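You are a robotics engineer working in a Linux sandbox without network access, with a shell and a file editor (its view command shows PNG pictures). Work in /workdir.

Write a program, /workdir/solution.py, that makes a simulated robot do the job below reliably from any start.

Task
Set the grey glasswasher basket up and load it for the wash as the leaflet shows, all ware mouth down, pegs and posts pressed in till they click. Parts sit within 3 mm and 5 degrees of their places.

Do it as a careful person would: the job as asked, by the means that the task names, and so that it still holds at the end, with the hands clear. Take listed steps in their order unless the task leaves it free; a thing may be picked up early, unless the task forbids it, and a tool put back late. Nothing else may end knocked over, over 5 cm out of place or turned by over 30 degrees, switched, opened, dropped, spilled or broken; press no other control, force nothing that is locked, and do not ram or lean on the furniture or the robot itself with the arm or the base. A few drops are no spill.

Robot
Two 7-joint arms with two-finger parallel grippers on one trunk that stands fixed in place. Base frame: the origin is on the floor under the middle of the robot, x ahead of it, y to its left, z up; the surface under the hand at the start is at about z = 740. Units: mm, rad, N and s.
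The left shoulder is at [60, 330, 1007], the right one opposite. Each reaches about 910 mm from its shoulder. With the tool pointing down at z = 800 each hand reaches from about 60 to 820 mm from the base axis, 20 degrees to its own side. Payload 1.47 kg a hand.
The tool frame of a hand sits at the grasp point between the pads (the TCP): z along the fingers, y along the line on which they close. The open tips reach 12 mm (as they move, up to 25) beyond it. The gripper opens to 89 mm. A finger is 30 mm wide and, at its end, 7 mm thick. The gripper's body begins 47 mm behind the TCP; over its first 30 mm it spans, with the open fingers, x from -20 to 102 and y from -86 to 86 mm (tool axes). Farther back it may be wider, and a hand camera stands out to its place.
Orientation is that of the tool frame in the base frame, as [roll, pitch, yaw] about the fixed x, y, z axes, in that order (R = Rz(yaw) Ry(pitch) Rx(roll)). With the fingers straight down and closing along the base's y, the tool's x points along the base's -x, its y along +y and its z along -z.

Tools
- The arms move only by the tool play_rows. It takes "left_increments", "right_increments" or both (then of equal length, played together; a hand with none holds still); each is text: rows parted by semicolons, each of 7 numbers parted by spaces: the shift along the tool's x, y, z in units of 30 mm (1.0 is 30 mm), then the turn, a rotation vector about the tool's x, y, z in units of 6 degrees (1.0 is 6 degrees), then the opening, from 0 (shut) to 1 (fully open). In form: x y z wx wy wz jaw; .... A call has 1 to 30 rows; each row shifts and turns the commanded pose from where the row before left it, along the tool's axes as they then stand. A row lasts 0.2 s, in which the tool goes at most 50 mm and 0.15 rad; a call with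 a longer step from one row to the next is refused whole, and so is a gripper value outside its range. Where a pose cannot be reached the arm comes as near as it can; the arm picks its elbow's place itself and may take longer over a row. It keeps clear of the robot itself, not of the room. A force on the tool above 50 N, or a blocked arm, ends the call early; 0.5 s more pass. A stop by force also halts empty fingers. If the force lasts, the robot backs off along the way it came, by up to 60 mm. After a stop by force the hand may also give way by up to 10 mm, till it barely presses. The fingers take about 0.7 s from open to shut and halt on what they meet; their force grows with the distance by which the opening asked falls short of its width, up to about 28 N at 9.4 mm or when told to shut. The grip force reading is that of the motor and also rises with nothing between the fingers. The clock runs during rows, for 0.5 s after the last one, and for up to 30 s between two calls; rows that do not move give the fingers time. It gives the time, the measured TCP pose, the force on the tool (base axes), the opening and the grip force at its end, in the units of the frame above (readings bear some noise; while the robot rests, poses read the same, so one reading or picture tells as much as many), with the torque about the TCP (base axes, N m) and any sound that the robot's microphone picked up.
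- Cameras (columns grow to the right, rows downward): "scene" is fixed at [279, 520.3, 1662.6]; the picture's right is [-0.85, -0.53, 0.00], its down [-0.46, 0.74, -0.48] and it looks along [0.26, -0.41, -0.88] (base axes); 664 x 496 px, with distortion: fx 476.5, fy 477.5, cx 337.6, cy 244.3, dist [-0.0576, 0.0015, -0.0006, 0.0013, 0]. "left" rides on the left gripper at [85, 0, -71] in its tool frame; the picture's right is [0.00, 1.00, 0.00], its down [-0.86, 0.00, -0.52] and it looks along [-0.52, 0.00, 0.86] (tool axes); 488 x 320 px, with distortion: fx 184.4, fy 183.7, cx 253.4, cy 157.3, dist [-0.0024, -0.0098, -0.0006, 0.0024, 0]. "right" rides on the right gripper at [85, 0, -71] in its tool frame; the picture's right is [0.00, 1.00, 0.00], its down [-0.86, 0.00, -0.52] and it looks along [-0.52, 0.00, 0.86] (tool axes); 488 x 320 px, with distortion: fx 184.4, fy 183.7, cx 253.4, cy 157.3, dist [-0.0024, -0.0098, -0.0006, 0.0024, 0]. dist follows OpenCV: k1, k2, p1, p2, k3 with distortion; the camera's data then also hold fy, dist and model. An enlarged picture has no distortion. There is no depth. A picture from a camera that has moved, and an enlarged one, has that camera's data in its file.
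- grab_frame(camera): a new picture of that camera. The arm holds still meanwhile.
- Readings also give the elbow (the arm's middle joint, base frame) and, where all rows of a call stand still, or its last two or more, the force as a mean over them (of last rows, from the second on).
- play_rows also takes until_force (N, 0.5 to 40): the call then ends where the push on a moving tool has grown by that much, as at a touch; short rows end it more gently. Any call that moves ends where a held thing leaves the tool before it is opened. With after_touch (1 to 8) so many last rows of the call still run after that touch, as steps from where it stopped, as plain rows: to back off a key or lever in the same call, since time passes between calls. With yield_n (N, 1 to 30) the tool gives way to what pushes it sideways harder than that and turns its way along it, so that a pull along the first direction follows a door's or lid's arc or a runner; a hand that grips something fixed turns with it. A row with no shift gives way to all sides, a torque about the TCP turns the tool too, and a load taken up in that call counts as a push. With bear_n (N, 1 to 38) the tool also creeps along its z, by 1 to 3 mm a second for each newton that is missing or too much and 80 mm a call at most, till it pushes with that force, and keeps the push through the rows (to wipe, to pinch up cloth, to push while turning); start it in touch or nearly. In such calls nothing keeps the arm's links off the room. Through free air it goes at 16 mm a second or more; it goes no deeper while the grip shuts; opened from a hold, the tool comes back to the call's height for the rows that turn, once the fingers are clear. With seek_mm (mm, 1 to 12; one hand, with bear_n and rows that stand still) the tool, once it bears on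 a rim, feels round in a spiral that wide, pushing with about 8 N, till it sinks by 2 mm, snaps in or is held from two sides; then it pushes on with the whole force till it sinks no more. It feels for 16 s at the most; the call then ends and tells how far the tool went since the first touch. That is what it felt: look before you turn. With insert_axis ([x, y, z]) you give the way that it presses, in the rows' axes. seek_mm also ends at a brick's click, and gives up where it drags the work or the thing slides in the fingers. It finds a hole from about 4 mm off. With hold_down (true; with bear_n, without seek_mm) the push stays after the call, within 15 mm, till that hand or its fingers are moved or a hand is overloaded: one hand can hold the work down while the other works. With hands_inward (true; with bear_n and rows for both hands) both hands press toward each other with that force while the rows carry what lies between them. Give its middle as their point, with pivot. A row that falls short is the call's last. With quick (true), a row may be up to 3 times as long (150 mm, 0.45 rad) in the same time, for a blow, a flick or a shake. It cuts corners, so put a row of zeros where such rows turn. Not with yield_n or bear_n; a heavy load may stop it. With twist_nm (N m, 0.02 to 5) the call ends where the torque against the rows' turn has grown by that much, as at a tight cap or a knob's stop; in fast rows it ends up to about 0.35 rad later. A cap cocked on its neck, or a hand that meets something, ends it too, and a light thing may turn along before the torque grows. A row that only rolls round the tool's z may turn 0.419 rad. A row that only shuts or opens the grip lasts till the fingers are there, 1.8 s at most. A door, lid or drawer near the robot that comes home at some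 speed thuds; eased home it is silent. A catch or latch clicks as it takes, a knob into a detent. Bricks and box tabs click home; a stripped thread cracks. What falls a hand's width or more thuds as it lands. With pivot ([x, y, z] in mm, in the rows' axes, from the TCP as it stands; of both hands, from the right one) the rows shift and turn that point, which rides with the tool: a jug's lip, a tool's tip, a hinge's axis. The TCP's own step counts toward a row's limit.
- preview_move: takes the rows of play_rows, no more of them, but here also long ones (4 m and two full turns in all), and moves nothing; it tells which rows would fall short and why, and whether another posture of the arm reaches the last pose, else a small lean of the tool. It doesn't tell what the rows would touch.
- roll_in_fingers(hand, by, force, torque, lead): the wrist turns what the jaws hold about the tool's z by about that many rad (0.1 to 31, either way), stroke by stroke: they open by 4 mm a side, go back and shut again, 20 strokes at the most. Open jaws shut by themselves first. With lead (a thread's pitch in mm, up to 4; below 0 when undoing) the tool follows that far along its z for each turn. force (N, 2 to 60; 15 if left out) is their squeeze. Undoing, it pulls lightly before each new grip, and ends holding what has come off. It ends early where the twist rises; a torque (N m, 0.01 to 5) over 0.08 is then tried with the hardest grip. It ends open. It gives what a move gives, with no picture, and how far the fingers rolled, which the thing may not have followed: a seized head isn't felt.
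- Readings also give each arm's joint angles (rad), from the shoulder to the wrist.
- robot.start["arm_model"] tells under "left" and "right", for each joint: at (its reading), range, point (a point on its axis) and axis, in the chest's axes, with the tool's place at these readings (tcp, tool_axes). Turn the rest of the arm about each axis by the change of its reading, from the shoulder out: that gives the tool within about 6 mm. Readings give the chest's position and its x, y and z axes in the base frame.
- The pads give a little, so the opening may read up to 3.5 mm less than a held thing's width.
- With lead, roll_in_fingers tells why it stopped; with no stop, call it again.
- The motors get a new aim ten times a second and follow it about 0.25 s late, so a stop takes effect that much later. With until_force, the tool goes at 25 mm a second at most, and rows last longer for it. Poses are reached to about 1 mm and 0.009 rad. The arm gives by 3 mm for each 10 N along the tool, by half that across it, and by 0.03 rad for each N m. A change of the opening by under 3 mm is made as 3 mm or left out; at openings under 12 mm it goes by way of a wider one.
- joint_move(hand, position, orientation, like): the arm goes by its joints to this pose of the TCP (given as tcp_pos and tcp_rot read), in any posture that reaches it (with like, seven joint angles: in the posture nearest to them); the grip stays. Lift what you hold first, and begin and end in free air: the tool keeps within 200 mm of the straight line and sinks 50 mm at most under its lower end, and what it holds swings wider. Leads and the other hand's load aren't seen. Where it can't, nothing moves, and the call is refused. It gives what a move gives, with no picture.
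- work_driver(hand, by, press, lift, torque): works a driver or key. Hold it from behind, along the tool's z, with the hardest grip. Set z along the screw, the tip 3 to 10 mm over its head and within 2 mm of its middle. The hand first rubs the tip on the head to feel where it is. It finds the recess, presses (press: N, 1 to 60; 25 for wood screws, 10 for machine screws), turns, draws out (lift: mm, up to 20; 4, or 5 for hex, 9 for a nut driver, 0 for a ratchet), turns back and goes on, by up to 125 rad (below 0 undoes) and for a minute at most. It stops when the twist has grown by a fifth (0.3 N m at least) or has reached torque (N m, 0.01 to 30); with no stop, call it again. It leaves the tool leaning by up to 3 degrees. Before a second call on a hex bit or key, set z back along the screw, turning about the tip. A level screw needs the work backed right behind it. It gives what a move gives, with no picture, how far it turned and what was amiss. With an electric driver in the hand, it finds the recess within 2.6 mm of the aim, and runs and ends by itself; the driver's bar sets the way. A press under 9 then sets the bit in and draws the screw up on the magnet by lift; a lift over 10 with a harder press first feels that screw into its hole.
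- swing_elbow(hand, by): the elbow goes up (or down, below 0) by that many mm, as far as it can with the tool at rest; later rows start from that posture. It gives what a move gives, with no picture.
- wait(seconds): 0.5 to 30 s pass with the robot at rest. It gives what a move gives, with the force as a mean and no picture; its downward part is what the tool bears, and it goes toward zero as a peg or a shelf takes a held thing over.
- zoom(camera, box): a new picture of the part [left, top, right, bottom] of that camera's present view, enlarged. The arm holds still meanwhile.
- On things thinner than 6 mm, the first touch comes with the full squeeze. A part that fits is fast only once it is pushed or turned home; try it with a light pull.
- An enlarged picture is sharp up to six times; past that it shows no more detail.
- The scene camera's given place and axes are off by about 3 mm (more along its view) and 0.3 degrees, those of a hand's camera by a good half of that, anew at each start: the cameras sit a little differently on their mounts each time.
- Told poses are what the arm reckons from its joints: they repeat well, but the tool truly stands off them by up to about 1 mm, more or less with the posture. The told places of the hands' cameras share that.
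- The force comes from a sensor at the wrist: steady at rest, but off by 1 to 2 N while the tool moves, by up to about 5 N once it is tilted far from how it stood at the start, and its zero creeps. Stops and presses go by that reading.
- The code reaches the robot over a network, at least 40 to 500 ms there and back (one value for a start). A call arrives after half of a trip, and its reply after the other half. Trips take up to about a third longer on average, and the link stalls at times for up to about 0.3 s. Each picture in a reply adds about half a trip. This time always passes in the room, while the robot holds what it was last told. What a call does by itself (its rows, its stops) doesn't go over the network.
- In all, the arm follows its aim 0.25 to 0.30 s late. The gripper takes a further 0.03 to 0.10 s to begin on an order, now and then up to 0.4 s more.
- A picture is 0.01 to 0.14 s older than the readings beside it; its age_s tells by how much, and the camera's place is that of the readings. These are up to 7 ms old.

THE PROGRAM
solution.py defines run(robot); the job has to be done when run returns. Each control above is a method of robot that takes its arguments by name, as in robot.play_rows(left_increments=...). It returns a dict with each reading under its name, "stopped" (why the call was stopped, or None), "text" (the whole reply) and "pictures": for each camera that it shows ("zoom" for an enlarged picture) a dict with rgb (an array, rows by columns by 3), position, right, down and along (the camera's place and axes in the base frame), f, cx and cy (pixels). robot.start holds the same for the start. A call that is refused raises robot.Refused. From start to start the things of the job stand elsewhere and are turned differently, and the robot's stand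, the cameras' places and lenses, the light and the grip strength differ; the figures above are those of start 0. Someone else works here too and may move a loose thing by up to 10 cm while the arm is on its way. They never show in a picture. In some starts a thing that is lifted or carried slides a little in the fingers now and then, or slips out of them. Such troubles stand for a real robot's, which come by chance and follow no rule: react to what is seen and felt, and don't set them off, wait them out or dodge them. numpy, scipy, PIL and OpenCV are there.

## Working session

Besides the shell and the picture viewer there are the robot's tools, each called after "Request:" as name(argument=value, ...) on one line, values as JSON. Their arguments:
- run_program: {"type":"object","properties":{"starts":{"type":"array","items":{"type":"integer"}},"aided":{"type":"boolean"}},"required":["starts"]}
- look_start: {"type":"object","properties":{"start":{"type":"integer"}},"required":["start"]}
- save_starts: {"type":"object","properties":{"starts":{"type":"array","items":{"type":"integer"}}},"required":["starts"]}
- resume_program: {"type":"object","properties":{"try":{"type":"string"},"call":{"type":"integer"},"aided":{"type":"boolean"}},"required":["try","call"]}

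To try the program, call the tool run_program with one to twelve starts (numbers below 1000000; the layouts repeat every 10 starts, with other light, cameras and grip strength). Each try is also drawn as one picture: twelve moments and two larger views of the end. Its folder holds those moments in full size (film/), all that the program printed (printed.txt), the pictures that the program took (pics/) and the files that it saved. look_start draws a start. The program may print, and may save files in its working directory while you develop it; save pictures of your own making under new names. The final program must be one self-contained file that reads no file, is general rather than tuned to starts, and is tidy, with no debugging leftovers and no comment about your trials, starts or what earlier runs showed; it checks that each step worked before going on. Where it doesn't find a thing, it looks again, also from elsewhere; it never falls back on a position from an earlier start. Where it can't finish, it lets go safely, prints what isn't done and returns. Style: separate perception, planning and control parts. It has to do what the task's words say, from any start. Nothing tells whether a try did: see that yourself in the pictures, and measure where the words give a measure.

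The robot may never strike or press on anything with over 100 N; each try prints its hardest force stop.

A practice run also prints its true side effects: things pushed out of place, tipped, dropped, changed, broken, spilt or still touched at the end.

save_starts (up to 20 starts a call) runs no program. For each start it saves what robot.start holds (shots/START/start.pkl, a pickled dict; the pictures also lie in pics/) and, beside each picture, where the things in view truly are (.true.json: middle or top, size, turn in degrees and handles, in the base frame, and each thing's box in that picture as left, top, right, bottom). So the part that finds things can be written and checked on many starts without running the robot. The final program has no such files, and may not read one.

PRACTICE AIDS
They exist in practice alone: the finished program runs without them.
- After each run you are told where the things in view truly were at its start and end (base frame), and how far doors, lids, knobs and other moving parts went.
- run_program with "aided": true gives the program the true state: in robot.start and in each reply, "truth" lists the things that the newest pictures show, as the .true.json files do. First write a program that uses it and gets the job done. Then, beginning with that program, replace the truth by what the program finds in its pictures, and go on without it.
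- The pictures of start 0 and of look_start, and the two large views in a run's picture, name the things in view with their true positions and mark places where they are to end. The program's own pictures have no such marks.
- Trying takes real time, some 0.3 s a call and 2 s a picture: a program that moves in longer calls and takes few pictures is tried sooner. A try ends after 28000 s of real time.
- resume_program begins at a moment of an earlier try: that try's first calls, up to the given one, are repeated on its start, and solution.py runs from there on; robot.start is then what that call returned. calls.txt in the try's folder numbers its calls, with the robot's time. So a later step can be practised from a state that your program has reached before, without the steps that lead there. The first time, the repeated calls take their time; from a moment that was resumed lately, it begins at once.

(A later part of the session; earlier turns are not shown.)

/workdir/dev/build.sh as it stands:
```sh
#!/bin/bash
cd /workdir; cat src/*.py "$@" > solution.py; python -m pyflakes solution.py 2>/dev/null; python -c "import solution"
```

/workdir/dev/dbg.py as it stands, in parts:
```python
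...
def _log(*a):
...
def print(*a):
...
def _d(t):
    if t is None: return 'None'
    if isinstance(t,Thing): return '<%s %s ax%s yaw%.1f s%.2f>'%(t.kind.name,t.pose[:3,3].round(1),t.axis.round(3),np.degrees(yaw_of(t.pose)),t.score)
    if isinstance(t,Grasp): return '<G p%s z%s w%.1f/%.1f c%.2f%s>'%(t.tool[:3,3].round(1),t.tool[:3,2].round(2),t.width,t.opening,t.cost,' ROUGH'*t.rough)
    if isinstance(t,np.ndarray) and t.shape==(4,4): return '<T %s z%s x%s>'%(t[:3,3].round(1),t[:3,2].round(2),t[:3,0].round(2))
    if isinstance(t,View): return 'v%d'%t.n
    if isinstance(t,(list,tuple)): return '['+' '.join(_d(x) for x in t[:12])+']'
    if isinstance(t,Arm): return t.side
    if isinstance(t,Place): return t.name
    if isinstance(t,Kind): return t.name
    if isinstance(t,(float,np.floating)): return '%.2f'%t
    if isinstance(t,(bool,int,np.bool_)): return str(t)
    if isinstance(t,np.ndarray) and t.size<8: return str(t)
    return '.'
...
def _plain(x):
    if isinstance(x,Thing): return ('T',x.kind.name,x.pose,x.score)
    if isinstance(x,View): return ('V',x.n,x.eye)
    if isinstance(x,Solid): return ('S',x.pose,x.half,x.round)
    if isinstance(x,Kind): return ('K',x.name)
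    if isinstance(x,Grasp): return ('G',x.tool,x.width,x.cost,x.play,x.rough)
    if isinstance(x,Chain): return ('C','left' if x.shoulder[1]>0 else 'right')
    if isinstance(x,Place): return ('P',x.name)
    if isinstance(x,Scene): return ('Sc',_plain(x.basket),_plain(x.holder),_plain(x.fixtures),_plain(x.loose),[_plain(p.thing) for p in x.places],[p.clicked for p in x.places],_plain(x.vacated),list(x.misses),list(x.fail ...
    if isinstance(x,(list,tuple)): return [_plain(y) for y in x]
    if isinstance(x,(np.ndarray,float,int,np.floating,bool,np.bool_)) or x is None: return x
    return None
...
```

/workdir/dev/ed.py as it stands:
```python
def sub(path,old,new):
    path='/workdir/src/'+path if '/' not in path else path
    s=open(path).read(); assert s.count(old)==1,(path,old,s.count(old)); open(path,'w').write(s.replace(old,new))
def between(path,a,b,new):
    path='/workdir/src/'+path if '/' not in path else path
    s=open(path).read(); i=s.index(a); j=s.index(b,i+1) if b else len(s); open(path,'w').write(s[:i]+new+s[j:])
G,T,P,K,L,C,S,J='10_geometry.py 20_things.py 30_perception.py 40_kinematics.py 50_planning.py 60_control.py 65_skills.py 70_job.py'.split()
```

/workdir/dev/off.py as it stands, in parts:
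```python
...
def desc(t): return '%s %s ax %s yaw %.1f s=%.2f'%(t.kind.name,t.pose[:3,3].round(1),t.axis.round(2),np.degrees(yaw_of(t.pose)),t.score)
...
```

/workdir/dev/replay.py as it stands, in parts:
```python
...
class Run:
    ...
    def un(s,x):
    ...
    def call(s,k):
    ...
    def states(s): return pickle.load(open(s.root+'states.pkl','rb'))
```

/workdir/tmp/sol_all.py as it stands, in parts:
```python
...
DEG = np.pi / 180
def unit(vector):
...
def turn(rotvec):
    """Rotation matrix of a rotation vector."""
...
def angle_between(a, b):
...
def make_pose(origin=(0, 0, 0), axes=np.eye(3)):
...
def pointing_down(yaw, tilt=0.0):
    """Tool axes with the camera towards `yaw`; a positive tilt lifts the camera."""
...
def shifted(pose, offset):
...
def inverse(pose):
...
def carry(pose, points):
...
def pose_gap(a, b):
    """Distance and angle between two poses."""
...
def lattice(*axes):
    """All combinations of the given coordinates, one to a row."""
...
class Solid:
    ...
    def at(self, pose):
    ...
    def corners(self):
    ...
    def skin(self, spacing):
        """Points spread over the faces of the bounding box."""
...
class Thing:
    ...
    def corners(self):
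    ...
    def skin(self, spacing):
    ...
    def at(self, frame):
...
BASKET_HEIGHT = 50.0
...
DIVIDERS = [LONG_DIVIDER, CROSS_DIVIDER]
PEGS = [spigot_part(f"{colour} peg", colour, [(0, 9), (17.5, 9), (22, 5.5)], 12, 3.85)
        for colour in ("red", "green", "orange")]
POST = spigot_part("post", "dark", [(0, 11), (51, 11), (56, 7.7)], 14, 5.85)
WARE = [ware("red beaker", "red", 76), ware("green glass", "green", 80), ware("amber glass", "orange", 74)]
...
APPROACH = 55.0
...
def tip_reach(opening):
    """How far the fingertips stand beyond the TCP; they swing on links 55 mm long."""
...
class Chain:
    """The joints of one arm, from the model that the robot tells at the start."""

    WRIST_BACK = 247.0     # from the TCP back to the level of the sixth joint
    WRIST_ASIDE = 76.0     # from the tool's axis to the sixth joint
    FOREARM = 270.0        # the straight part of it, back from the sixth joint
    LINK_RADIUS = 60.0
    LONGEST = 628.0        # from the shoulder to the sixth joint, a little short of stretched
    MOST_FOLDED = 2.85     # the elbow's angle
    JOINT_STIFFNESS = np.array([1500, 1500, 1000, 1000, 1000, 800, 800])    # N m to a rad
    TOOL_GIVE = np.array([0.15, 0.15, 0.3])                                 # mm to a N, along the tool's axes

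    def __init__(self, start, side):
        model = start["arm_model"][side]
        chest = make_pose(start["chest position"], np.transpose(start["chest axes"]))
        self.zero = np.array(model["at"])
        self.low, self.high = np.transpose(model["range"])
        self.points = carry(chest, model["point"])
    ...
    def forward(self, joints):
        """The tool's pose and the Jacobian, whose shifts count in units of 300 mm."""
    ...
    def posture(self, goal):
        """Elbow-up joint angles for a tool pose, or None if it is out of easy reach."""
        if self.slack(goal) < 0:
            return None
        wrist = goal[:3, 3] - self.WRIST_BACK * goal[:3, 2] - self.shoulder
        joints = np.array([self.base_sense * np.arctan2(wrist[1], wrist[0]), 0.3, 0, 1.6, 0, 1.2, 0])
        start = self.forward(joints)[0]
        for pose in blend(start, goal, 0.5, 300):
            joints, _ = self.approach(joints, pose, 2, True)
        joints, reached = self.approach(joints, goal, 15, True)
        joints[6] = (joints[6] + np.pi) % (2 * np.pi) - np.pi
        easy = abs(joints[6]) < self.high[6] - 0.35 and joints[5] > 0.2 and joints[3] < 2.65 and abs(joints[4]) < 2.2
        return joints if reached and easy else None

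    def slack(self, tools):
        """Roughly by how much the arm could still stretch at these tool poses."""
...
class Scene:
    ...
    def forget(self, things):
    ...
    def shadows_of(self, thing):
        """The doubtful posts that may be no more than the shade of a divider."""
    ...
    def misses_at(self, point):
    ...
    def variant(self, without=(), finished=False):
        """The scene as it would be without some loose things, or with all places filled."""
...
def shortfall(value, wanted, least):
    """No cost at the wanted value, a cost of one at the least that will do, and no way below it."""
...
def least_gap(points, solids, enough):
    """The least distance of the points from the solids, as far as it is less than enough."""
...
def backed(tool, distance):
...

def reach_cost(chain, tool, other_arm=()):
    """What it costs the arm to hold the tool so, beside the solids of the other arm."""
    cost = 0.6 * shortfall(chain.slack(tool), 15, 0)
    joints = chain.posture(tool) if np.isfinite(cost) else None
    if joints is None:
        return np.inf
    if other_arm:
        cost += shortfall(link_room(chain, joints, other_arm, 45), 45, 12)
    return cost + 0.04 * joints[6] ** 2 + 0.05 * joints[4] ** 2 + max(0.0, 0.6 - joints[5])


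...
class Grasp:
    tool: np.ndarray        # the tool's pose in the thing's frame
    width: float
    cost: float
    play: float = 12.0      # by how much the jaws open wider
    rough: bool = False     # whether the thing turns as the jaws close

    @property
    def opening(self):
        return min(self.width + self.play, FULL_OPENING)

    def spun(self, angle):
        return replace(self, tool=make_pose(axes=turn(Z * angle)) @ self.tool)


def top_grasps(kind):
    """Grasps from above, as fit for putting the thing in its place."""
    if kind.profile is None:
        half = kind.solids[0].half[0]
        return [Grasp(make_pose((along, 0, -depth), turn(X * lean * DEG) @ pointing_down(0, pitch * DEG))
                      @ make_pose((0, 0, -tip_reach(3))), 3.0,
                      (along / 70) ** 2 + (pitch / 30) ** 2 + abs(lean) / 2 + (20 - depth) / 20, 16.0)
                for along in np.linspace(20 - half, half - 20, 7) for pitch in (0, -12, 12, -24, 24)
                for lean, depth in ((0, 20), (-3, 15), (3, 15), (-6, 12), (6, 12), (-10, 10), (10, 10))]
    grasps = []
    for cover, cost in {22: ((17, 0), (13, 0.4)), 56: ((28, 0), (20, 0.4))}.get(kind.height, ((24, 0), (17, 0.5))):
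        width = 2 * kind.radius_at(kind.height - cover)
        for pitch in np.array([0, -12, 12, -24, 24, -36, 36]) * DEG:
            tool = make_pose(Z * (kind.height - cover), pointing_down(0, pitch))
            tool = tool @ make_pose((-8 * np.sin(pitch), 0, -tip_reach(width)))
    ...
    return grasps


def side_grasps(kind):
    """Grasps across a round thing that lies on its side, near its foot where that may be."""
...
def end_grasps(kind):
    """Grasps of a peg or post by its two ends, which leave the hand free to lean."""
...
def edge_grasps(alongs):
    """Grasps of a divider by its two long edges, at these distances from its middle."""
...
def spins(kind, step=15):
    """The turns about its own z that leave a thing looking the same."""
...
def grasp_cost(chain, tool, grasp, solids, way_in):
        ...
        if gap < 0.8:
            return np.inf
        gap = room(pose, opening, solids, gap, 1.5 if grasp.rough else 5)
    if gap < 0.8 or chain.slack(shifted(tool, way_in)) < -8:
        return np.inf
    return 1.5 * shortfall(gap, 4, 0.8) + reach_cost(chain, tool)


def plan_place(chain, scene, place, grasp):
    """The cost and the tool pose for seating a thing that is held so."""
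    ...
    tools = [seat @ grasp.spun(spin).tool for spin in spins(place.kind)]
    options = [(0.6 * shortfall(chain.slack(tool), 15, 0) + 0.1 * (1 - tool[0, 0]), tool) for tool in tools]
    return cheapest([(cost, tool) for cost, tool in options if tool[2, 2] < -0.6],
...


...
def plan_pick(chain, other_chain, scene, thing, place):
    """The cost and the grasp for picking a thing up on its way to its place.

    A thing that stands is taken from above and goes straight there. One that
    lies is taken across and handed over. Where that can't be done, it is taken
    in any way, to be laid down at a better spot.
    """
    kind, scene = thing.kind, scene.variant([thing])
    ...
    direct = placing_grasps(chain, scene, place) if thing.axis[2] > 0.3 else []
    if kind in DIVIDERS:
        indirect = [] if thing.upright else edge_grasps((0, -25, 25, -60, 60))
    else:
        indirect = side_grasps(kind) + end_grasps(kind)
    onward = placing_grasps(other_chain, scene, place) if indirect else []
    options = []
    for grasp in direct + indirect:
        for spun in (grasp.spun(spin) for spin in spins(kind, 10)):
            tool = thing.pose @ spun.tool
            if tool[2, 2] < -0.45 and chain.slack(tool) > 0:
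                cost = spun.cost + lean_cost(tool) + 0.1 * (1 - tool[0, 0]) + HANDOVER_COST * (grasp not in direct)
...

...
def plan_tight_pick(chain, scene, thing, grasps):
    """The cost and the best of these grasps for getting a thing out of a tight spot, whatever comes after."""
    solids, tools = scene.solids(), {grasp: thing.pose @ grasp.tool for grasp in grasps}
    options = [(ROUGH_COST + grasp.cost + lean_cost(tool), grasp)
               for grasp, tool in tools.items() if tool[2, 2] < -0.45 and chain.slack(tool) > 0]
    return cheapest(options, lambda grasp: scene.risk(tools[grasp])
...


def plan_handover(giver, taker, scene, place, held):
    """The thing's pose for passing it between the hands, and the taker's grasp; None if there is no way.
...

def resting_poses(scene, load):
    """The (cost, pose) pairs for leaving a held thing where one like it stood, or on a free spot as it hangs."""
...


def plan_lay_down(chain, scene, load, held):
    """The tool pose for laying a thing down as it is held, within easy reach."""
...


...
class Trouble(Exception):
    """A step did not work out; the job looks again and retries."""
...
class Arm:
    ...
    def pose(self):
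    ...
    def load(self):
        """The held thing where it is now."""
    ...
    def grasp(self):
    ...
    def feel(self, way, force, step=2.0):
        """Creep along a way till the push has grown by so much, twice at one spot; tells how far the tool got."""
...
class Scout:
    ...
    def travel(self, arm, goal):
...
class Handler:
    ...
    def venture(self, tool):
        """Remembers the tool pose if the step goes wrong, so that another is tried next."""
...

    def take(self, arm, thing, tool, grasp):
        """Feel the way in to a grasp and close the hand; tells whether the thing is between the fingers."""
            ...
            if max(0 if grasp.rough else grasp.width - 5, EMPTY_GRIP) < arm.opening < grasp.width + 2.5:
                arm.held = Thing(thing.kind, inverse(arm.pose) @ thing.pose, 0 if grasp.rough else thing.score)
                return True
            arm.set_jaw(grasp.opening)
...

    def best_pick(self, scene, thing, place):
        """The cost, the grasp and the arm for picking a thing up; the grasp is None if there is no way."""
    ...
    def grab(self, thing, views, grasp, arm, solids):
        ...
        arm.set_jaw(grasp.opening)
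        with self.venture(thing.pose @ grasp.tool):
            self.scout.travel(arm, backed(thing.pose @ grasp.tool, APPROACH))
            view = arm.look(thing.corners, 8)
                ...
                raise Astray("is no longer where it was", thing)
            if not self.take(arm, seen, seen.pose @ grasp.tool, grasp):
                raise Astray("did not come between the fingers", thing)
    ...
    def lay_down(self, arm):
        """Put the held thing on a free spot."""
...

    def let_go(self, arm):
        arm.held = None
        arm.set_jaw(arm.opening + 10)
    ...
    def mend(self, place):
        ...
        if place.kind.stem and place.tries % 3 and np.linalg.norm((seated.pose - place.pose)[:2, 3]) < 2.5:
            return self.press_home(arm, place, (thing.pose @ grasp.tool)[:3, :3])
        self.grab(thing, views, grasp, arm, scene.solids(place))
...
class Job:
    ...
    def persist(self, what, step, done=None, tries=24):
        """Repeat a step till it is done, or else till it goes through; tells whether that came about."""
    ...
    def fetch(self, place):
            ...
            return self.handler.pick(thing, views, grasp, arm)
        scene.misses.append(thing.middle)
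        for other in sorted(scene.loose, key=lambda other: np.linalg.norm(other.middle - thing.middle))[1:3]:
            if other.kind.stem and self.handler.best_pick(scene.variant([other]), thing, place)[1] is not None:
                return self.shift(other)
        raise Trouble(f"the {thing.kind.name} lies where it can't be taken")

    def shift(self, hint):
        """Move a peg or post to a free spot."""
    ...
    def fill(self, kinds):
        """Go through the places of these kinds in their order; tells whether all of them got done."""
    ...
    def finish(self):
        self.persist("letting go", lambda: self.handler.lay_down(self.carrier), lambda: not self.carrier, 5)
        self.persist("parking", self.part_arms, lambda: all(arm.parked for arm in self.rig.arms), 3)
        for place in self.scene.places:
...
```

```bash
cd /workdir/dev; cat > e12.py <<'EOF'
from replay import *
r=Run('021_start55'); c=r.chains['right']; print(c.low,c.high)
for q3 in np.arange(0.1,1.3,0.1):
    j=np.array([0,1.2,0,q3,0,np.pi-1.2-q3,0]); T,_=c.forward(j); print('%.1f'%q3,'slack %.1f'%c.slack(T),T[:3,3].round(0),T[:3,2].round(2))
for j in ([0.7,1.08,0.27,0.77,-0.43,1.19,0.95],[-0.19,1.12,0.53,0.93,-0.32,1.09,-1.31]): print(c.slack(c.forward(np.array(j))[0]))
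EOF
PYTHONPATH=.:$PYTHONPATH python e12.py; cd ..; cat runs/02[125]_start*/log.txt | grep -o "q=\[[^]]*\]" | tr -d 'q=[]' | awk '{print $4}' | sort -n | head -20 | tr '\n' ' '
```

```text
[-3.05 -2.02 -3.05 -0.05 -3.05 -1.66 -3.05] [3.05 2.06 3.05 3.16 3.05 3.11 3.05]
0.1 slack -13.6 [ 737. -330.  984.] [ 0.  0. -1.]
0.2 slack -17.6 [ 753. -330.  952.] [ 0.  0. -1.]
0.3 slack -20.1 [ 764. -330.  919.] [ 0.  0. -1.]
0.4 slack -20.9 [ 773. -330.  885.] [ 0.  0. -1.]
0.5 slack -20.0 [ 778. -330.  850.] [ 0.  0. -1.]
0.6 slack -17.6 [ 779. -330.  815.] [ 0.  0. -1.]
0.7 slack -13.6 [ 777. -330.  780.] [ 0.  0. -1.]
0.8 slack -8.0 [ 772. -330.  745.] [ 0.  0. -1.]
0.9 slack -0.8 [ 763. -330.  711.] [ 0.  0. -1.]
1.0 slack 8.0 [ 751. -330.  678.] [ 0.  0. -1.]
1.1 slack 18.3 [ 735. -330.  647.] [ 0.  0. -1.]
1.2 slack 30.1 [ 717. -330.  617.] [ 0.  0. -1.]
-8.984588990723296
2.407878942761613
0.85 0.89 0.9 0.91 0.91 0.92 0.92 0.94 0.95 0.95 0.95 0.95 0.96 0.96 0.96 0.96 0.96 0.96 0.96 0.97 
```

```bash
cd /workdir; cp -r src src_028; cd dev; cat > p1.py <<'EOF'
from ed import *
sub(K,'''    LONGEST = 628.0        # from the shoulder to the sixth joint, a little short of stretched
''','''    LONGEST = 628.0        # from the shoulder to the sixth joint, a little short of stretched
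    RESERVE = 10.0         # by how much more it may be stretched at need
''')
sub(K,'''        if self.slack(goal) < 0:
            return None''','''        if self.slack(goal) < -self.RESERVE:
            return None''')
sub(L,'''def reach_cost(chain, tool, other_arm=()):
    """What it costs the arm to hold the tool so, beside the solids of the other arm."""
    cost = 0.6 * shortfall(chain.slack(tool), 15, 0)
''','''def stretch_cost(chain, tool):
    """Prefers a bent arm; the last millimetres of its reach come dear."""
    slack = chain.slack(tool)
    return 0.04 * max(0.0, 15 - slack) + 4 * shortfall(slack, 0, -Chain.RESERVE)


def reach_cost(chain, tool, other_arm=()):
    """What it costs the arm to hold the tool so, beside the solids of the other arm."""
    cost = stretch_cost(chain, tool)
''')
sub(L,'''    rough: bool = False     # whether the thing turns as the jaws close
''','''    rough: bool = False     # whether the thing turns as the jaws close
    lean: float = 0.0       # by how much a divider is tipped as it lays itself against the pads
''')
sub(L,'''        return replace(self, tool=make_pose(axes=turn(Z * angle)) @ self.tool)
''','''        return replace(self, tool=make_pose(axes=turn(Z * angle)) @ self.tool)

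    def on(self, thing):
        """The tool's pose for taking the thing so."""
        return thing.pose @ make_pose(-10 * Z, turn(X * self.lean)) @ make_pose(10 * Z) @ self.tool
''')
sub(L,'''        return [Grasp(make_pose((along, 0, -depth), turn(X * lean * DEG) @ pointing_down(0, pitch * DEG))
                      @ make_pose((0, 0, -tip_reach(3))), 3.0,
                      (along / 70) ** 2 + (pitch / 30) ** 2 + abs(lean) / 2 + (20 - depth) / 20, 16.0)
''','''        return [Grasp(make_pose((along, 0, -depth), pointing_down(0, pitch * DEG)) @ make_pose(-Z * tip_reach(3)), 3.0,
                      (along / 70) ** 2 + (pitch / 30) ** 2 + abs(lean) / 2 + (20 - depth) / 20, 16.0, lean=lean * DEG)
''')
sub(L,'''    if gap < 0.8 or chain.slack(shifted(tool, way_in)) < -8:
        return np.inf
    return 1.5 * shortfall(gap, 4, 0.8) + reach_cost(chain, tool)
''','''    cost = 1.5 * shortfall(gap, 4, 0.8) + 2 * shortfall(chain.slack(shifted(tool, way_in)), -8, -16)
    return cost + reach_cost(chain, tool) if np.isfinite(cost) else cost
''')
sub(L,'''[(0.6 * shortfall(chain.slack(tool), 15, 0) + 0.1 * (1 - tool[0, 0]), tool) for tool in tools]''','''[(stretch_cost(chain, tool) + 0.1 * (1 - tool[0, 0]), tool) for tool in tools]''')
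sub(L,'''    A thing that stands is taken from above and goes straight there. One that
    lies is taken across and handed over. Where that can't be done, it is taken
    in any way, to be laid down at a better spot.
''','''    A thing that stands is taken from above and goes straight there. One that
    lies, or is too far off for that, is handed over. Where that can't be done,
    it is taken in any way, to be laid down at a better spot.
''')
sub(L,'''    if kind in DIVIDERS:
        indirect = [] if thing.upright else edge_grasps((0, -25, 25, -60, 60))
    else:
        indirect = side_grasps(kind) + end_grasps(kind)
''','''    if kind not in DIVIDERS:
        indirect = side_grasps(kind) + end_grasps(kind)
    elif thing.upright:
        indirect = top_grasps(kind) if scene.misses_at(thing.middle) else []
    else:
        indirect = edge_grasps((0, -25, 25, -60, 60))
''')
sub(L,'''            tool = thing.pose @ spun.tool
            if tool[2, 2] < -0.45 and chain.slack(tool) > 0:''','''            tool = spun.on(thing)
            if tool[2, 2] < -0.45 and chain.slack(tool) > -Chain.RESERVE:''')
sub(L,'''        tool = thing.pose @ spun.tool
        cost = scene.risk''','''        tool = spun.on(thing)
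        cost = scene.risk''')
sub(L,'''{grasp: thing.pose @ grasp.tool for grasp in grasps}''','''{grasp: grasp.on(thing) for grasp in grasps}''')
sub(L,'''if tool[2, 2] < -0.45 and chain.slack(tool) > 0]''','''if tool[2, 2] < -0.45 and chain.slack(tool) > -Chain.RESERVE]''')
sub(S,'''    def take(self, arm, thing, tool, grasp):''','''    def take(self, arm, thing, tool, grasp):''')
sub(S,'''                arm.held = Thing(thing.kind, inverse(arm.pose) @ thing.pose, 0 if grasp.rough else thing.score)
''','''                pose = inverse(arm.pose) @ tool @ inverse(grasp.tool)
                arm.held = Thing(thing.kind, pose, 0 if grasp.rough else thing.score)
''')
sub(S,'''        with self.venture(thing.pose @ grasp.tool):
            self.scout.travel(arm, backed(thing.pose @ grasp.tool, APPROACH))''','''        with self.venture(grasp.on(thing)):
            self.scout.travel(arm, backed(grasp.on(thing), APPROACH))''')
sub(S,'''seen, seen.pose @ grasp.tool, grasp)''','''seen, grasp.on(seen), grasp)''')
sub(S,'''(thing.pose @ grasp.tool)[:3, :3])''','''grasp.on(thing)[:3, :3])''')
sub('/workdir/dev/dbg.py',"x.play,x.rough)","x.play,x.rough,x.lean)")
sub('/workdir/dev/dbg.py',"' ROUGH'*t.rough)","' ROUGH'*t.rough+(' lean%.0f'%(t.lean/DEG))*bool(t.lean))")
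EOF
python p1.py; ./build.sh; cat > e11.py <<'EOF'
from replay import *
import sys,time
def moved(sc,d):
    M=make_pose((*d,0))
    sc.basket=sc.basket.at(M); sc.holder=sc.holder and sc.holder.at(M); sc.fixtures=[f.at(M) for f in sc.fixtures]; sc.loose=[t.at(M) for t in sc.loose]
    return sc
s=int(sys.argv[1]); kinds={'d':DIVIDERS,'w':WARE,'p':PEGS+[POST]}[sys.argv[2]]
r=Run('021_start%d'%s); st=r.states(); k=min(st); R,L=r.chains['right'],r.chains['left']
for bx,by in eval(sys.argv[3]):
    sc=r.un(st[k][0]); sc.loose=[t for t in sc.loose if t.score>0.85 or t.kind is not POST and t.score>0.55]
    moved(sc,np.array([bx,by])-sc.basket.pose[:2,3]); out=[]; t0=time.time()
    for p in sc.places:
        ts=sorted([t for t in sc.loose if t.kind is p.kind],key=lambda t:-t.score)
        if p.kind in kinds:
            res=[]
            for t in ts*(1+(p.kind in DIVIDERS)):
                c,g,a,b=min([(*plan_pick(a,b,sc,t,p),a,b) for a,b in((R,L),(L,R))],key=lambda x:x[0])
                res.append('%.1f%s'%(c,'RL'[a is L]))
                if np.isfinite(c):
                    sc.forget([t]); res[-1]+='l%.0fs%.0f'%(abs(g.lean)/DEG,a.slack(g.on(t))) if c>1 else ''
                    if plan_place(a,sc,p,g)[1] is None:
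                        h=plan_handover(a,b,sc,p,g); res[-1]+='+H' if h else '+NOH'
                        if h and len(sys.argv)>4: print(desc(Thing(p.kind,h[0])),[( (h[0]@x.tool)[:3,3].round(0),(h[0]@x.tool)[:3,2].round(2),(h[0]@x.tool)[:3,0].round(2)) for x in (g,h[1])])
                    break
                sc.misses.append(t.middle)
            out.append('/'.join(res))
        else: sc.forget(ts[:1])
        p.thing=Thing(p.kind,p.pose)
    print(s,bx,by,' '.join(out),'%.0fs'%(time.time()-t0),flush=True)
EOF
PYTHONPATH=.:$PYTHONPATH python -c "import off"
G="[(655,150),(655,-100),(655,50),(655,200),(705,0),(705,150)]"
(PYTHONPATH=.:$PYTHONPATH timeout 560 python e11.py 55 d "$G" v > ../tmp/o1 2>&1 &  PYTHONPATH=.:$PYTHONPATH timeout 560 python e11.py 50 d "$G" v > ../tmp/o2 2>&1; wait); cat ../tmp/o1 ../tmp/o2 | sed 's/array//g'
```

```text
55 655 150 1.7Ll0s11  9.2Rl3s-0 1.1Rl0s34 11s
55 655 -100 0.4R  5.0Rl6s-1 0.2R 10s
55 655 50 1.3Rl0s92  4.2Rl6s10 0.2R 12s
55 655 200 0.9L  infR/16.7Rl6s64 5.0Rl6s9 15s
55 705 0 2.8Rl0s37  infR/4.8Rl6s6 infR/infR 19s
55 705 150 6.0Ll6s3  infR/10.6Rl6s16 infR/infR 14s
50 655 150 1.5Ll0s19 0.8R infR/4.0Rl3s7 infR/infR 27s
50 655 -100 0.3R 0.3R 10.0Rl10s-7 2.2Rl3s8 15s
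50 655 50 1.3Rl0s57 0.3R 11.5Rl10s-9 2.5Rl3s1 18s
50 655 200 0.8L 1.5Rl0s33 infR/12.5Ll10s-8 infR/infR 21s
50 705 0 2.8Rl0s33 2.7Rl3s6 infR/11.3Rl10s-9 infR/infR 17s
50 705 150 5.1Ll3s-2 4.3Rl3s4 infR/infR/infR/infR infR/infR/infR/infR 28s
```

```bash
cd /workdir/dev; G="[(655,230),(680,200)]"
PYTHONPATH=.:$PYTHONPATH timeout 560 python e11.py 55 d "$G" v | sed 's/array//g'
```

```text
cross divider [525.   10.  890.4] ax [-0.47  0.81  0.34] yaw 30.0 s=0.00 [(([446., -22., 895.]), ([ 0.47, -0.81, -0.34]), ([-0.87, -0.5 ,  0.  ])), (([596.,  56., 892.]), ([ 0.47, -0.81, -0.34]), ([ 0.87,  0.5 , -0.  ]))]
55 655 230 0.6L  infR/9.4Ll10s-1 9.4Rl6s-3+H 19s
cross divider [700.   80.  890.4] ax [-0.81  0.47  0.34] yaw 60.0 s=0.00 [(([646.,  14., 895.]), ([ 0.81, -0.47, -0.34]), ([-0.5 , -0.87,  0.  ])), (([742., 160., 892.]), ([ 0.69, -0.64, -0.33]), ([-0.66, -0.75,  0.07]))]
55 680 200 1.6Ll0s14  infR/infR/12.2Rl10s-4+H 6.0Rl3s23 26s
```

```bash
cd /workdir/dev; python - <<'EOF'
from ed import *
sub(L,'''    options = []
    for x, y, height in lattice((0, -75, -150), (0, 100, 220, 340), (150, 210)):
        for lean, heading in lattice((30, 50, 70), (60, 90, 120, 150)) * DEG:
''','''    from_above = held.tool[2, 2] < -0.9
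    attitudes = lattice([1], range(0, 180, 30)) if from_above else lattice((30, 50, 70), (60, 90, 120, 150))
    options = []
    for x, y, height in lattice((0, -75, -150), (0, 100, 220, 340), (150, 210)):
        for lean, heading in attitudes * DEG:
''')
EOF
G="[(655,230),(680,200)]"
PYTHONPATH=.:$PYTHONPATH timeout 560 python e11.py 55 d "$G" v | sed 's/array//g'; grep -n "> inspect <cross" ../runs/021_start55/log.txt | head -3; python -c "
import pickle;print(sorted(pickle.load(open('../runs/021_start55/states.pkl','rb')))[:12])"
```

```text
cross divider [600.   10.  890.4] ax [0.02 0.01 1.  ] yaw 120.0 s=0.00 [(([642., -63., 903.]), ([-0.02, -0.01, -1.  ]), ([ 0.5 , -0.87,  0.  ])), (([558.,  83., 895.]), ([-0.02, -0.01, -1.  ]), ([-0.5 ,  0.87, -0.  ]))]
55 655 230 0.6L  infR/9.4Ll10s-1 9.4Rl6s-3+H 18s
cross divider [625.  -20.  890.4] ax [0.02 0.01 1.  ] yaw 120.0 s=0.00 [(([667., -93., 905.]), ([-0.02, -0.01, -1.  ]), ([ 0.5 , -0.87,  0.  ])), (([580.,  58., 894.]), ([ 0.09, -0.19, -0.98]), ([ 0.49, -0.85,  0.21]))]
55 680 200 1.6Ll0s14  infR/infR/12.2Rl10s-4+H 6.0Rl3s23 27s
102:[  251 #124]  > inspect <cross divider [ 785.7 -183.2  794.3] ax[-0.  0.  1.] yaw85.3 s0.77>
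109:[  260 #129]  > inspect <cross divider [ 736.1 -178.9  794.4] ax[0. 0. 1.] yaw85.4 s0.70>
137:[  395 #198]  > inspect <cross divider [ 786.6 -182.   794.4] ax[-0.  0.  1.] yaw85.3 s0.93>
[39, 53, 66, 96, 124, 129, 142, 159, 212, 242, 255, 272]
```

```bash
cd /workdir; cat > dev/x1.py <<'EOF'
RESUME=('021_start55',124)
def AFTER(job):
    sc=job.scene
    for t in sc.vacated: sc.forget(sc.shadows_of(t))
    job.rig.right.chain.LONGEST=592; job.rig.left.chain.LONGEST=610
    _log('holder',_d(sc.holder))
    job.fill(DIVIDERS+PEGS[:1])
    _log('holder',_d(sc.holder))
EOF
dev/build.sh dev/dbg.py dev/x1.py
```

```text
(no output)
```

Request:
resume_program(try="021_start55", call=124)

```text
start 55: the program ran to its end; ended at 524 s after 146 calls; force stops 0; side effects: none; picture: runs/029_start55/film.png
truly, at the start (base frame, mm): 
truly, at the end (base frame, mm): 
real 331 s, sim 524 s, 0 lines
```

```bash
cd /workdir; grep -v "register\|  \. F\|steady_fit\|refit" runs/029_start55/log.txt | cut -c1-190 | head -60
```

```text
[  252 #125]  holder <holder [ 636.9 -170.8  748.4] ax[ 0. -0.  1.] yaw-4.6 s0.62>
[  252 #125]  > inspect <cross divider [ 785.7 -183.2  794.3] ax[-0.  0.  1.] yaw85.3 s0.77>
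[  263 #130]  plan_pick r2 left cross divider -> [inf None]  
[  263 #130]  plan_pick r3 left cross divider -> [inf None]  
[  263 #130]  plan_pick r4 left cross divider -> [14.67 <G p[-84.5   0.   14.6] z[ 0.  0. -1.] w3.0/19.0 c6.96 lean-10>]  (2s)
[  263 #130]  plan_pick r5 left cross divider -> [inf None]  
[  263 #130]  > inspect <post [ 736.3 -269.8  748.6] ax[0.17 0.93 0.32] yaw-9.6 s0.68>
[  276 #134]   fit r6 [v3 v4] -> <holder [ 636.9 -170.8  748.4] ax[ 0. -0.  1.] yaw-4.6 s0.00>  
[  276 #134]   find_round r7 red peg [v3 v4] [-303.7 -183.7] 8 -> []  
[  276 #134]   find_round r8 green peg [v3 v4] [-303.7 -183.7] 8 -> []  
[  276 #134]   find_round r9 orange peg [v3 v4] [-303.7 -183.7] 8 -> []  
[  276 #134]   find_round r10 post [v3 v4] [-303.7 -183.7] -> [<post [ 778.7 -306.4  751.4] ax[-1.   -0.01 -0.01] yaw-65.6 s0.52>]  (3s)
[  276 #134]   fit r12 [v3 v4] -> <post [ 730.6 -269.7  751.2] ax[0.28 0.94 0.18] yaw-16.4 s0.30>  
[  276 #134]   laid_flat r14 [v3 v4] -> <post [ 731.  -266.4  759.4] ax[ 0.29  0.96 -0.  ] yaw-17.0 s0.32>  
[  276 #134]  > inspect <cross divider [ 736.1 -178.9  794.4] ax[0. 0. 1.] yaw85.4 s0.70>
[  286 #138]  plan_pick r17 left cross divider -> [13.91 <G p[-66.3   0.   10.5] z[ 0.41 -0.   -0.91] w3.0/19.0 c12.38 lean-6>]  
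[  286 #138]  plan_pick r18 left cross divider -> [inf None]  (2s)
[  286 #138]  > pick <cross divider [ 736.2 -179.3  794.5] ax[0. 0. 1.] yaw85.3 s0.86> [v5 v6] <G p[-66.3   0.   10.5] z[ 0.41 -0.   -0.91] w3.0/19.0 c12.38 lean-6> right
[  294 #141]   fit r19 [v5 v6 v7] -> <cross divider [ 736.2 -179.3  794.5] ax[0. 0. 1.] yaw85.3 s0.89>  
[  294 #141]   support r20 [v7] -> 0.96  
[  301 #144]   feel  right [  3.82  11.92 -27.26] 4 -> 30.36 of 30.0 f4 F=[-0.3  0.2  0. ] q=[-0.5   0.95  0.73  1.45 -0.22  0.78 -1.42] (2s)
[  302 #145]   take  right -> True w=3.2 F=[-1.8  1.   0.5] (6s)
[  304 #146]   feel  right [ 0.  0. 24.] 4 -> 24.00 of 24.0 f20 F=[-0.2  0.2 -0.3] q=[-0.51  0.91  0.74  1.45 -0.21  0.82 -1.41] (4s)
[  304 #146]  plan_place r21 left cross divider -> [8.07 <T [588.9 188.8 804.6] z[ 0.41  0.   -0.91] x[ 0.91 -0.    0.41]>]  
[  304 #146]  > seat right left cross divider <T [588.9 188.8 804.6] z[ 0.41  0.   -0.91] x[ 0.91 -0.    0.41]>
[  314 #151]   find_in_hand r24 [v8 v9] -> <cross divider [647.2 183.6 860.1] ax[ 0.   -0.01  1.  ] yaw0.3 s0.94>  
[  318 #156]   find_in_hand r27 [v10 v11] -> <cross divider [655.2 187.3 849. ] ax[-0.01 -0.    1.  ] yaw-0.3 s0.96>  
[  323 #161]   find_in_hand r30 [v12 v13] -> <cross divider [655.2 187.8 847.9] ax[-0.01 -0.    1.  ] yaw0.2 s0.95>  
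[  326 #162]   feel  right [-0.   -0.   -5.56] 5 -> 6.60 of 5.6 f5 F=[-0.7 -0.8 -0.1] q=[ 0.76  0.89  0.14  1.17 -0.55  0.87  1.14] (3s)
[  339 #171]   feel  right [ -0.    -0.   -37.53] 5 -> 35.80 of 37.5 f5 F=[-1.4 -1.6  3.2] q=[ 0.77  0.95  0.12  1.18 -0.57  0.79  1.18] (7s)
[  342 #175]   fit r33 [v14 v15] -> <cross divider [655.6 188.3 794.5] ax[-0. -0.  1.] yaw0.2 s0.92>  
[  342 #175]   measure  left cross divider [v14 v15] -> None ERR [0.76 0.4  0.1 ] 0.9mm 0.3deg s0.92 clicks 0 
[  347 #177]  > inspect <cross divider [ 786.  -183.1  794.1] ax[-0.  0.  1.] yaw85.3 s0.91>
[  357 #182]  plan_pick r36 right cross divider -> [11.02 <G p[-61.4   0.   14. ] z[ 0.21 -0.   -0.98] w3.0/19.0 c6.67 lean-10>]  (3s)
[  357 #182]  plan_pick r37 right cross divider -> [inf None]  (2s)
[  357 #182]  > pick <cross divider [ 787.6 -183.7  794.2] ax[-0.  0.  1.] yaw85.6 s0.99> [v16 v17] <G p[-61.4   0.   14. ] z[ 0.21 -0.   -0.98] w3.0/19.0 c6.67 lean-10> right
[  368 #185]   fit r38 [v16 v17 v18] -> <cross divider [ 787.7 -183.6  794.4] ax[-0.  0.  1.] yaw85.6 s0.99>  
[  368 #185]   support r39 [v18] -> 0.98  
[  376 #189]   feel  right [  5.6    5.82 -28.89] 4 -> 30.79 of 30.0 f4 F=[-0.7 -0.1  0.1] q=[-0.27  1.01  0.56  1.17 -0.36  0.86 -1.29] (3s)
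[  377 #190]   take  right -> True w=3.5 F=[-0.4  0.4  0. ] (7s)
[  379 #191]   feel  right [ 0.  0. 24.] 4 -> 25.20 of 24.0 f20 F=[-0.4  0.  -0.5] q=[-0.27  0.98  0.57  1.16 -0.35  0.91 -1.29] (4s)
[  379 #191]  plan_place r40 right cross divider -> [0.36 <T [593.9 114.4 807.7] z[ 0.21  0.01 -0.98] x[ 0.98 -0.    0.21]>]  
[  379 #191]  > seat right right cross divider <T [593.9 114.4 807.7] z[ 0.21  0.01 -0.98] x[ 0.98 -0.    0.21]>
[  388 #196]   find_in_hand r43 [v19 v20] -> <cross divider [655.5 115.4 860.8] ax[-0.01 -0.    1.  ] yaw-0.2 s0.95>  
[  393 #201]   find_in_hand r46 [v21 v22] -> <cross divider [654.9 114.  848.1] ax[0. 0. 1.] yaw-0.2 s0.95>  
[  396 #202]   feel  right [-0.   -0.   -5.77] 5 -> 5.40 of 5.8 f5 F=[-0.3 -0.5 -0.3] q=[ 0.57  0.79  0.24  1.29 -0.37  0.96  0.93] (3s)
[  408 #211]   feel  right [ -0.    -0.   -37.77] 5 -> 36.30 of 37.8 f5 F=[-0.7 -1.2  0.3] q=[ 0.58  0.85  0.21  1.32 -0.39  0.86  0.95] (9s)
[  412 #215]   fit r49 [v23 v24] -> <cross divider [654.9 114.3 794.4] ax[-0. -0.  1.] yaw-0.2 s0.92>  
[  412 #215]   measure  right cross divider [v23 v24] -> None ERR [0.22 0.42 0.06] 0.5mm 0.1deg s0.92 clicks 0 
[  416 #217]  > inspect <red peg [569.1 -44.4 756.3] ax[-0.8  -0.6  -0.01] yaw-52.8 s0.91>
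[  425 #222]   fit r50 [v25 v26] -> <holder [ 637.8 -171.4  748.4] ax[ 0. -0.  1.] yaw-4.6 s0.34>  
[  425 #222]   find_round r51 red peg [v25 v26] [-111.07    8.93] 8 -> [<red peg [573.6 -47.1 756.6] ax[-0.8  -0.6   0.04] yaw-52.0 s0.99>]  
[  425 #222]   find_round r52 green peg [v25 v26] [-111.07    8.93] 8 -> []  
[  425 #222]   find_round r53 orange peg [v25 v26] [-111.07    8.93] 8 -> []  
[  425 #222]   find_round r54 post [v25 v26] [-111.07    8.93] -> [<post [542.3 -62.5 761.8] ax[-0.15  0.96 -0.22] yaw11.0 s0.89> <post [478.2 -90.1 762. ] ax[0.56 0.66 0.49] yaw-31.5 s0.45>
[  425 #222]   fit r56 [v25 v26] -> <red peg [573.5 -47.2 756.3] ax[-0.8  -0.6   0.06] yaw-53.5 s0.99>  
[  425 #222]   laid_flat r58 [v25 v26] -> <red peg [573.7 -47.  757.3] ax[-0.8 -0.6  0. ] yaw-52.8 s0.99>  
[  425 #222]  plan_pick r59 red peg -> [2.05 <G p[  6.8  18.7 -18. ] z[-0.34 -0.94  0.  ] w7.7/20.7 c0.51>]  (2s)
[  425 #222]  plan_pick r60 red peg -> [7.10 <G p[  6.8  18.7 -18. ] z[-0.34 -0.94  0.  ] w7.7/20.7 c0.51>]  (3s)
[  425 #222]  > pick <red peg [573.6 -47.1 756.6] ax[-0.8  -0.6   0.04] yaw-52.0 s0.99> [v25 v26] <G p[  6.8  18.7 -18. ] z[-0.34 -0.94  0.  ] w7.7/20.7 c0.51> right
```

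```bash
cd /workdir/dev; python - <<'EOF'
from ed import *
sub(L,'''                for lean, depth in ((0, 20), (-3, 15), (3, 15), (-6, 12), (6, 12), (-10, 10), (10, 10))]''',
'''                for size, depth in ((0, 20), (3, 15), (6, 12), (10, 10), (16, 10)) for lean in {-size, size}]''')
sub(L,"+ abs(lean) / 2 + (20 - depth) / 20, 16.0","+ size / 2 + (20 - depth) / 20, 16.0")
EOF
cd ..; sed -i 's/LONGEST=592/LONGEST=568/; s/LONGEST=610/LONGEST=585/; s/DIVIDERS+PEGS\[:1\]/DIVIDERS/' dev/x1.py; dev/build.sh dev/dbg.py dev/x1.py
```

```text
(no output)
```

Request:
resume_program(try="021_start55", call=124)

```text
start 55: the program ran to its end; ended at 393 s after 47 calls; force stops 0; side effects: gr cross1 is still touched; picture: runs/030_start55/film.png
truly, at the start (base frame, mm): 
truly, at the end (base frame, mm): 
left cross divider: the post lies where it can't be taken
left cross divider: there is no free spot
left cross divider: there is no free spot
left cross divider: there is no free spot
left cross divider: there is no free spot
real 191 s, sim 393 s, 21 lines
```

```bash
cd /workdir; grep -v "register\|  \. F\|steady_fit\|refit\|find_round" runs/030_start55/log.txt | cut -c1-190 | head -70
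```

```text
[  252 #125]  holder <holder [ 636.9 -170.8  748.4] ax[ 0. -0.  1.] yaw-4.6 s0.62>
[  252 #125]  > inspect <cross divider [ 785.7 -183.2  794.3] ax[-0.  0.  1.] yaw85.3 s0.77>
[  262 #130]  plan_pick r2 left cross divider -> [inf None]  
[  262 #130]  plan_pick r3 left cross divider -> [inf None]  (3s)
[  262 #130]  plan_pick r4 left cross divider -> [18.22 <G p[-84.5   0.   14.6] z[ 0.  0. -1.] w3.0/19.0 c9.96 lean-16>]  (4s)
[  262 #130]  plan_pick r5 left cross divider -> [inf None]  (3s)
[  262 #130]  > inspect <post [ 736.3 -269.8  748.6] ax[0.17 0.93 0.32] yaw-9.6 s0.68>
[  280 #134]   fit r6 [v3 v4] -> <holder [ 636.9 -170.8  748.4] ax[ 0. -0.  1.] yaw-4.6 s0.00>  
[  280 #134]   fit r12 [v3 v4] -> <post [ 730.7 -267.5  756.6] ax[0.29 0.94 0.17] yaw-16.5 s0.30>  
[  280 #134]   laid_flat r14 [v3 v4] -> <post [ 738.7 -226.8  767. ] ax[-0.21 -0.96 -0.19] yaw-11.7 s0.37>  
[  280 #134]  > inspect <cross divider [ 736.1 -178.9  794.4] ax[0. 0. 1.] yaw85.4 s0.70>
[  290 #138]  plan_pick r17 left cross divider -> [inf None]  
[  290 #138]  plan_pick r18 left cross divider -> [inf None]  (3s)
[  290 #138]  plan_pick r19 left cross divider -> [11.00 <G p[-84.5   0.   12.6] z[ 0.  0. -1.] w3.0/19.0 c4.86 lean-6>]  (16s)
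[  290 #138]  plan_pick r20 left cross divider -> [inf None]  (2s)
[  290 #138]  > inspect <post [ 854.5 -105.8  749.9] ax[ 0.92  0.4  -0.01] yaw-66.7 s0.99>
[  318 #142]   fit r25 [v7 v8] -> <post [ 854.7 -106.4  749.8] ax[ 0.92  0.39 -0.01] yaw-66.9 s0.86>  
[  318 #142]   laid_flat r27 [v7 v8] -> <post [ 854.  -106.5  751.2] ax[0.92 0.4  0.  ] yaw-66.4 s0.95>  
[  318 #142]  plan_pick r28 far left post -> [inf None]  (4s)
[  318 #142]  plan_pick r29 far left post -> [inf None]  (2s)
left cross divider: the post lies where it can't be taken
[  318 #142]  > inspect <cross divider [ 786.  -183.8  794.2] ax[-0.  0.  1.] yaw85.3 s0.92>
[  336 #146]  plan_pick r32 left cross divider -> [18.22 <G p[-84.5   0.   14.6] z[ 0.  0. -1.] w3.0/19.0 c9.96 lean-16>]  (3s)
[  336 #146]  plan_pick r33 left cross divider -> [inf None]  (2s)
[  336 #146]  > pick <cross divider [ 785.7 -183.3  794.3] ax[-0.  0.  1.] yaw85.3 s0.99> [v9 v10] <G p[-84.5   0.   14.6] z[ 0.  0. -1.] w3.0/19.0 c9.96 lean-16> right
[  351 #149]   fit r34 [v9 v10 v11] -> <cross divider [ 785.7 -183.3  794.2] ax[-0.  0.  1.] yaw85.3 s0.99>  
[  351 #149]   support r35 [v11] -> 1.00  
[  359 #153]   feel  right [  8.28  -0.68 -28.83] 4 -> 31.29 of 30.0 f4 F=[-0.4 -0.7  0.4] q=[ 0.07  0.84  0.04  1.37 -0.13  0.66  1.83] (3s)
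[  360 #154]   take  right -> True w=4.5 F=[-2.8 -0.5  1.1] (8s)
[  362 #155]   feel  right [ 0.  0. 24.] 4 -> 24.00 of 24.0 f20 F=[-1.4 -0.5 -3.4] q=[ 0.07  0.8   0.04  1.35 -0.13  0.72  1.83] (4s)
[  362 #155]  plan_place r36 left cross divider -> [inf None]  
[  362 #155]  plan_handover r37 left cross divider -> [<T [599.7 -69.1 890.4] z[-0.01  0.02  1.  ] x[ 0.12  0.99 -0.01]> <G p[89.6 -0.   4. ] z[-0.21  0.   -0.98] w3.0/19.0 c3.27>]  (4s)
[  362 #155]  > hand_over right <T [599.7 -69.1 890.4] z[-0.01  0.02  1.  ] x[ 0.12  0.99 -0.01]> <G p[89.6 -0.   4. ] z[-0.21  0.   -0.98] w3.0/19.0 c3.27>
[  376 #161]   find_in_hand r38 [v12 v13] -> <cross divider [598.6 -70.2 889.3] ax[-0.01  0.02  1.  ] yaw83.3 s0.99>  
[  383 #164]   feel  left [ -0.47  -6.69 -29.24] 4 -> 29.65 of 30.0 f4 F=[-0.4  0.4  0.6] q=[-0.04  0.64  0.64  1.54 -0.2   0.98 -1.1 ] (4s)
[  384 #165]   take  left -> True w=3.2 F=[-0.1  0.1  0.5] (9s)
[  388 #169]   find_in_hand r39 [v14 v15] -> <cross divider [598.1 -70.1 889.3] ax[-0.01  0.02  1.  ] yaw83.1 s0.98>  
[  393 #171]  plan_place r40 left cross divider -> [inf None]  
[  393 #171]  plan_handover r41 left cross divider -> None  
[  393 #171]  > lay_down left
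[  393 #171]   plan_lay_down r42 -> None  
left cross divider: there is no free spot
[  393 #171]  plan_place r43 left cross divider -> [inf None]  
[  393 #171]  plan_handover r44 left cross divider -> None  
[  393 #171]  > lay_down left
[  393 #171]   plan_lay_down r45 -> None  
left cross divider: there is no free spot
[  393 #171]  plan_place r46 left cross divider -> [inf None]  
[  393 #171]  plan_handover r47 left cross divider -> None  
[  393 #171]  > lay_down left
[  393 #171]   plan_lay_down r48 -> None  
left cross divider: there is no free spot
[  393 #171]  plan_place r49 left cross divider -> [inf None]  
[  393 #171]  plan_handover r50 left cross divider -> None  
[  393 #171]  > lay_down left
[  393 #171]   plan_lay_down r51 -> None  
left cross divider: there is no free spot
[  393 #171]  plan_place r52 left cross divider -> [inf None]  
[  393 #171]  plan_handover r53 left cross divider -> None  
[  393 #171]  > lay_down left
[  393 #171]   plan_lay_down r54 -> None  
left cross divider: there is no free spot
[  393 #171]  plan_place r55 left cross divider -> [inf None]  
[  393 #171]  plan_handover r56 left cross divider -> None  
[  393 #171]  > lay_down left
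[  393 #171]   plan_lay_down r57 -> None  
left cross divider: there is no free spot
[  393 #171]  plan_place r58 left cross divider -> [inf None]  
[  393 #171]  plan_handover r59 left cross divider -> None  
[  393 #171]  > lay_down left
```

```bash
cd /workdir/dev; python - <<'EOF'
from ed import *
sub(J,'''        scene.misses.append(thing.middle)
        for other in sorted(scene.loose, key=lambda other: np.linalg.norm(other.middle - thing.middle))[1:3]:
            if other.kind.stem and self.handler.best_pick(scene.variant([other]), thing, place)[1] is not None:
                return self.shift(other)
        raise Trouble(f"the {thing.kind.name} lies where it can't be taken")
''','''        neighbours = sorted(scene.loose, key=lambda other: np.linalg.norm(other.middle - thing.middle))[1:3]
        in_the_way = next((other for other in neighbours if other.kind.stem
                           and self.handler.best_pick(scene.variant([other]), thing, place)[1]), None)
        scene.misses.append(thing.middle)
        if in_the_way is None:
            raise Trouble(f"the {thing.kind.name} lies where it can't be taken")
        return self.shift(in_the_way)
''')
sub(J,'''        self.persist("letting go", lambda: self.handler.lay_down(self.carrier), lambda: not self.carrier, 5)
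''','''        for way in (self.handler.lay_down, self.handler.leave):
            self.persist("letting go", lambda: way(self.carrier), lambda: not self.carrier, 4)
''')
sub(S,'''    def let_go(self, arm):
''','''    def leave(self, arm):
        """For want of a free spot, lower the held thing where it is till it rests."""
        arm.feel(-Z * (arm.load.corners[:, 2].min() - self.scene.table + 3), 3, 4)
        self.let_go(arm)

    def let_go(self, arm):
''')
between(L,'def resting_poses','def plan_lay_down','''def resting_axes(load):
    """The (cost, axes) pairs in which a held thing can be left on a floor; a divider left on its edge topples."""
    axis = load.pose[:3, 1] if load.kind in DIVIDERS else load.axis
    plumb, level = np.copysign(Z, axis[2]), unit(axis * (1, 1, 0))
    goals = [(0, plumb), (6, level)] if load.kind in DIVIDERS else [(0, plumb if abs(axis[2]) > 0.7 else level)]
    return [(cost, turn(unit(np.cross(axis, goal)) * angle_between(axis, goal)) @ load.pose[:3, :3])
            for cost, goal in goals]


def resting_poses(scene, load):
    """The (cost, pose) pairs for leaving a held thing where one like it stood, or on a free spot."""
    kind = load.kind
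    pairs = [(0.0, thing.pose @ make_pose(axes=turn(Z * spin))) for thing in scene.vacated for spin in spins(kind, 30)
             if not kind.stem and (thing.kind is kind or thing.kind in WARE and kind in WARE)]
    spots = [(1 + (y < -90), carry(scene.basket.pose, np.array([x, y, -BASKET_HEIGHT])))
             for x, y in lattice((-170, -140), np.arange(-360, 91, 45))]
    if scene.holder:
        spots += [(0, spot) for spot in carry(scene.holder.pose, lattice(np.arange(25, 126, 25), (-25, 0, 25), [0]))]
    for (spot_cost, spot), (cost, axes) in itertools.product(spots, resting_axes(load)):
        solids = [solid for solid in scene.solids() if solid.top > spot[2] + 3]
        for yaw in np.arange(0, 360, 30) * DEG:
            pose = make_pose(spot, turn(Z * yaw) @ axes)
            points = carry(pose, np.vstack(kind.pieces))
            pose = shifted(pose, spot - (*points[:, :2].mean(0), points[:, 2].min()))
            crowding = shortfall(least_gap(Thing(kind, pose).skin(6), solids, 30), 30, 8)
            pairs.append((spot_cost + cost + crowding + 0.2 * abs(pose[1, 2]), pose))
    return pairs


''')
EOF
cat > e9.py <<'EOF'
from replay import *
r=Run('030_start55'); r.chains['left'].LONGEST=585
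t=time.time(); print(r.call(42),time.time()-t)
import glob
for d in sorted(glob.glob('../runs/02[125]_start*')):
    r=Run(d.split('/')[-1])
    for k,x in enumerate(r.rec or []):
        if x[0]=='plan_lay_down':
            n=r.call(k); o=x[3]
            if (n is None)!=(o is None) or n is not None and pose_gap(n,o)[0]>1: print(d,k,x[1][2][1],None if o is None else o[:3,3],None if n is None else n[:3,3])
            if o is None: break
EOF
PYTHONPATH=.:$PYTHONPATH python e9.py
```

```text
[[  0.39  -0.92   0.09 449.53]
 [ -0.9   -0.39  -0.2  324.1 ]
 [  0.22   0.    -0.98 790.59]
 [  0.     0.     0.     1.  ]] 1.4563167095184326
../runs/025_start41 362 red beaker [554.68 349.26 817.41] [434.14 270.01 817.33]
../runs/025_start45 82 long divider None [ 642.79 -168.16  811.01]
```

```bash
cd /workdir; dev/build.sh dev/dbg.py; awk 'length>120{print FILENAME": "FNR}' src/*.py
```

```text
(no output)
```

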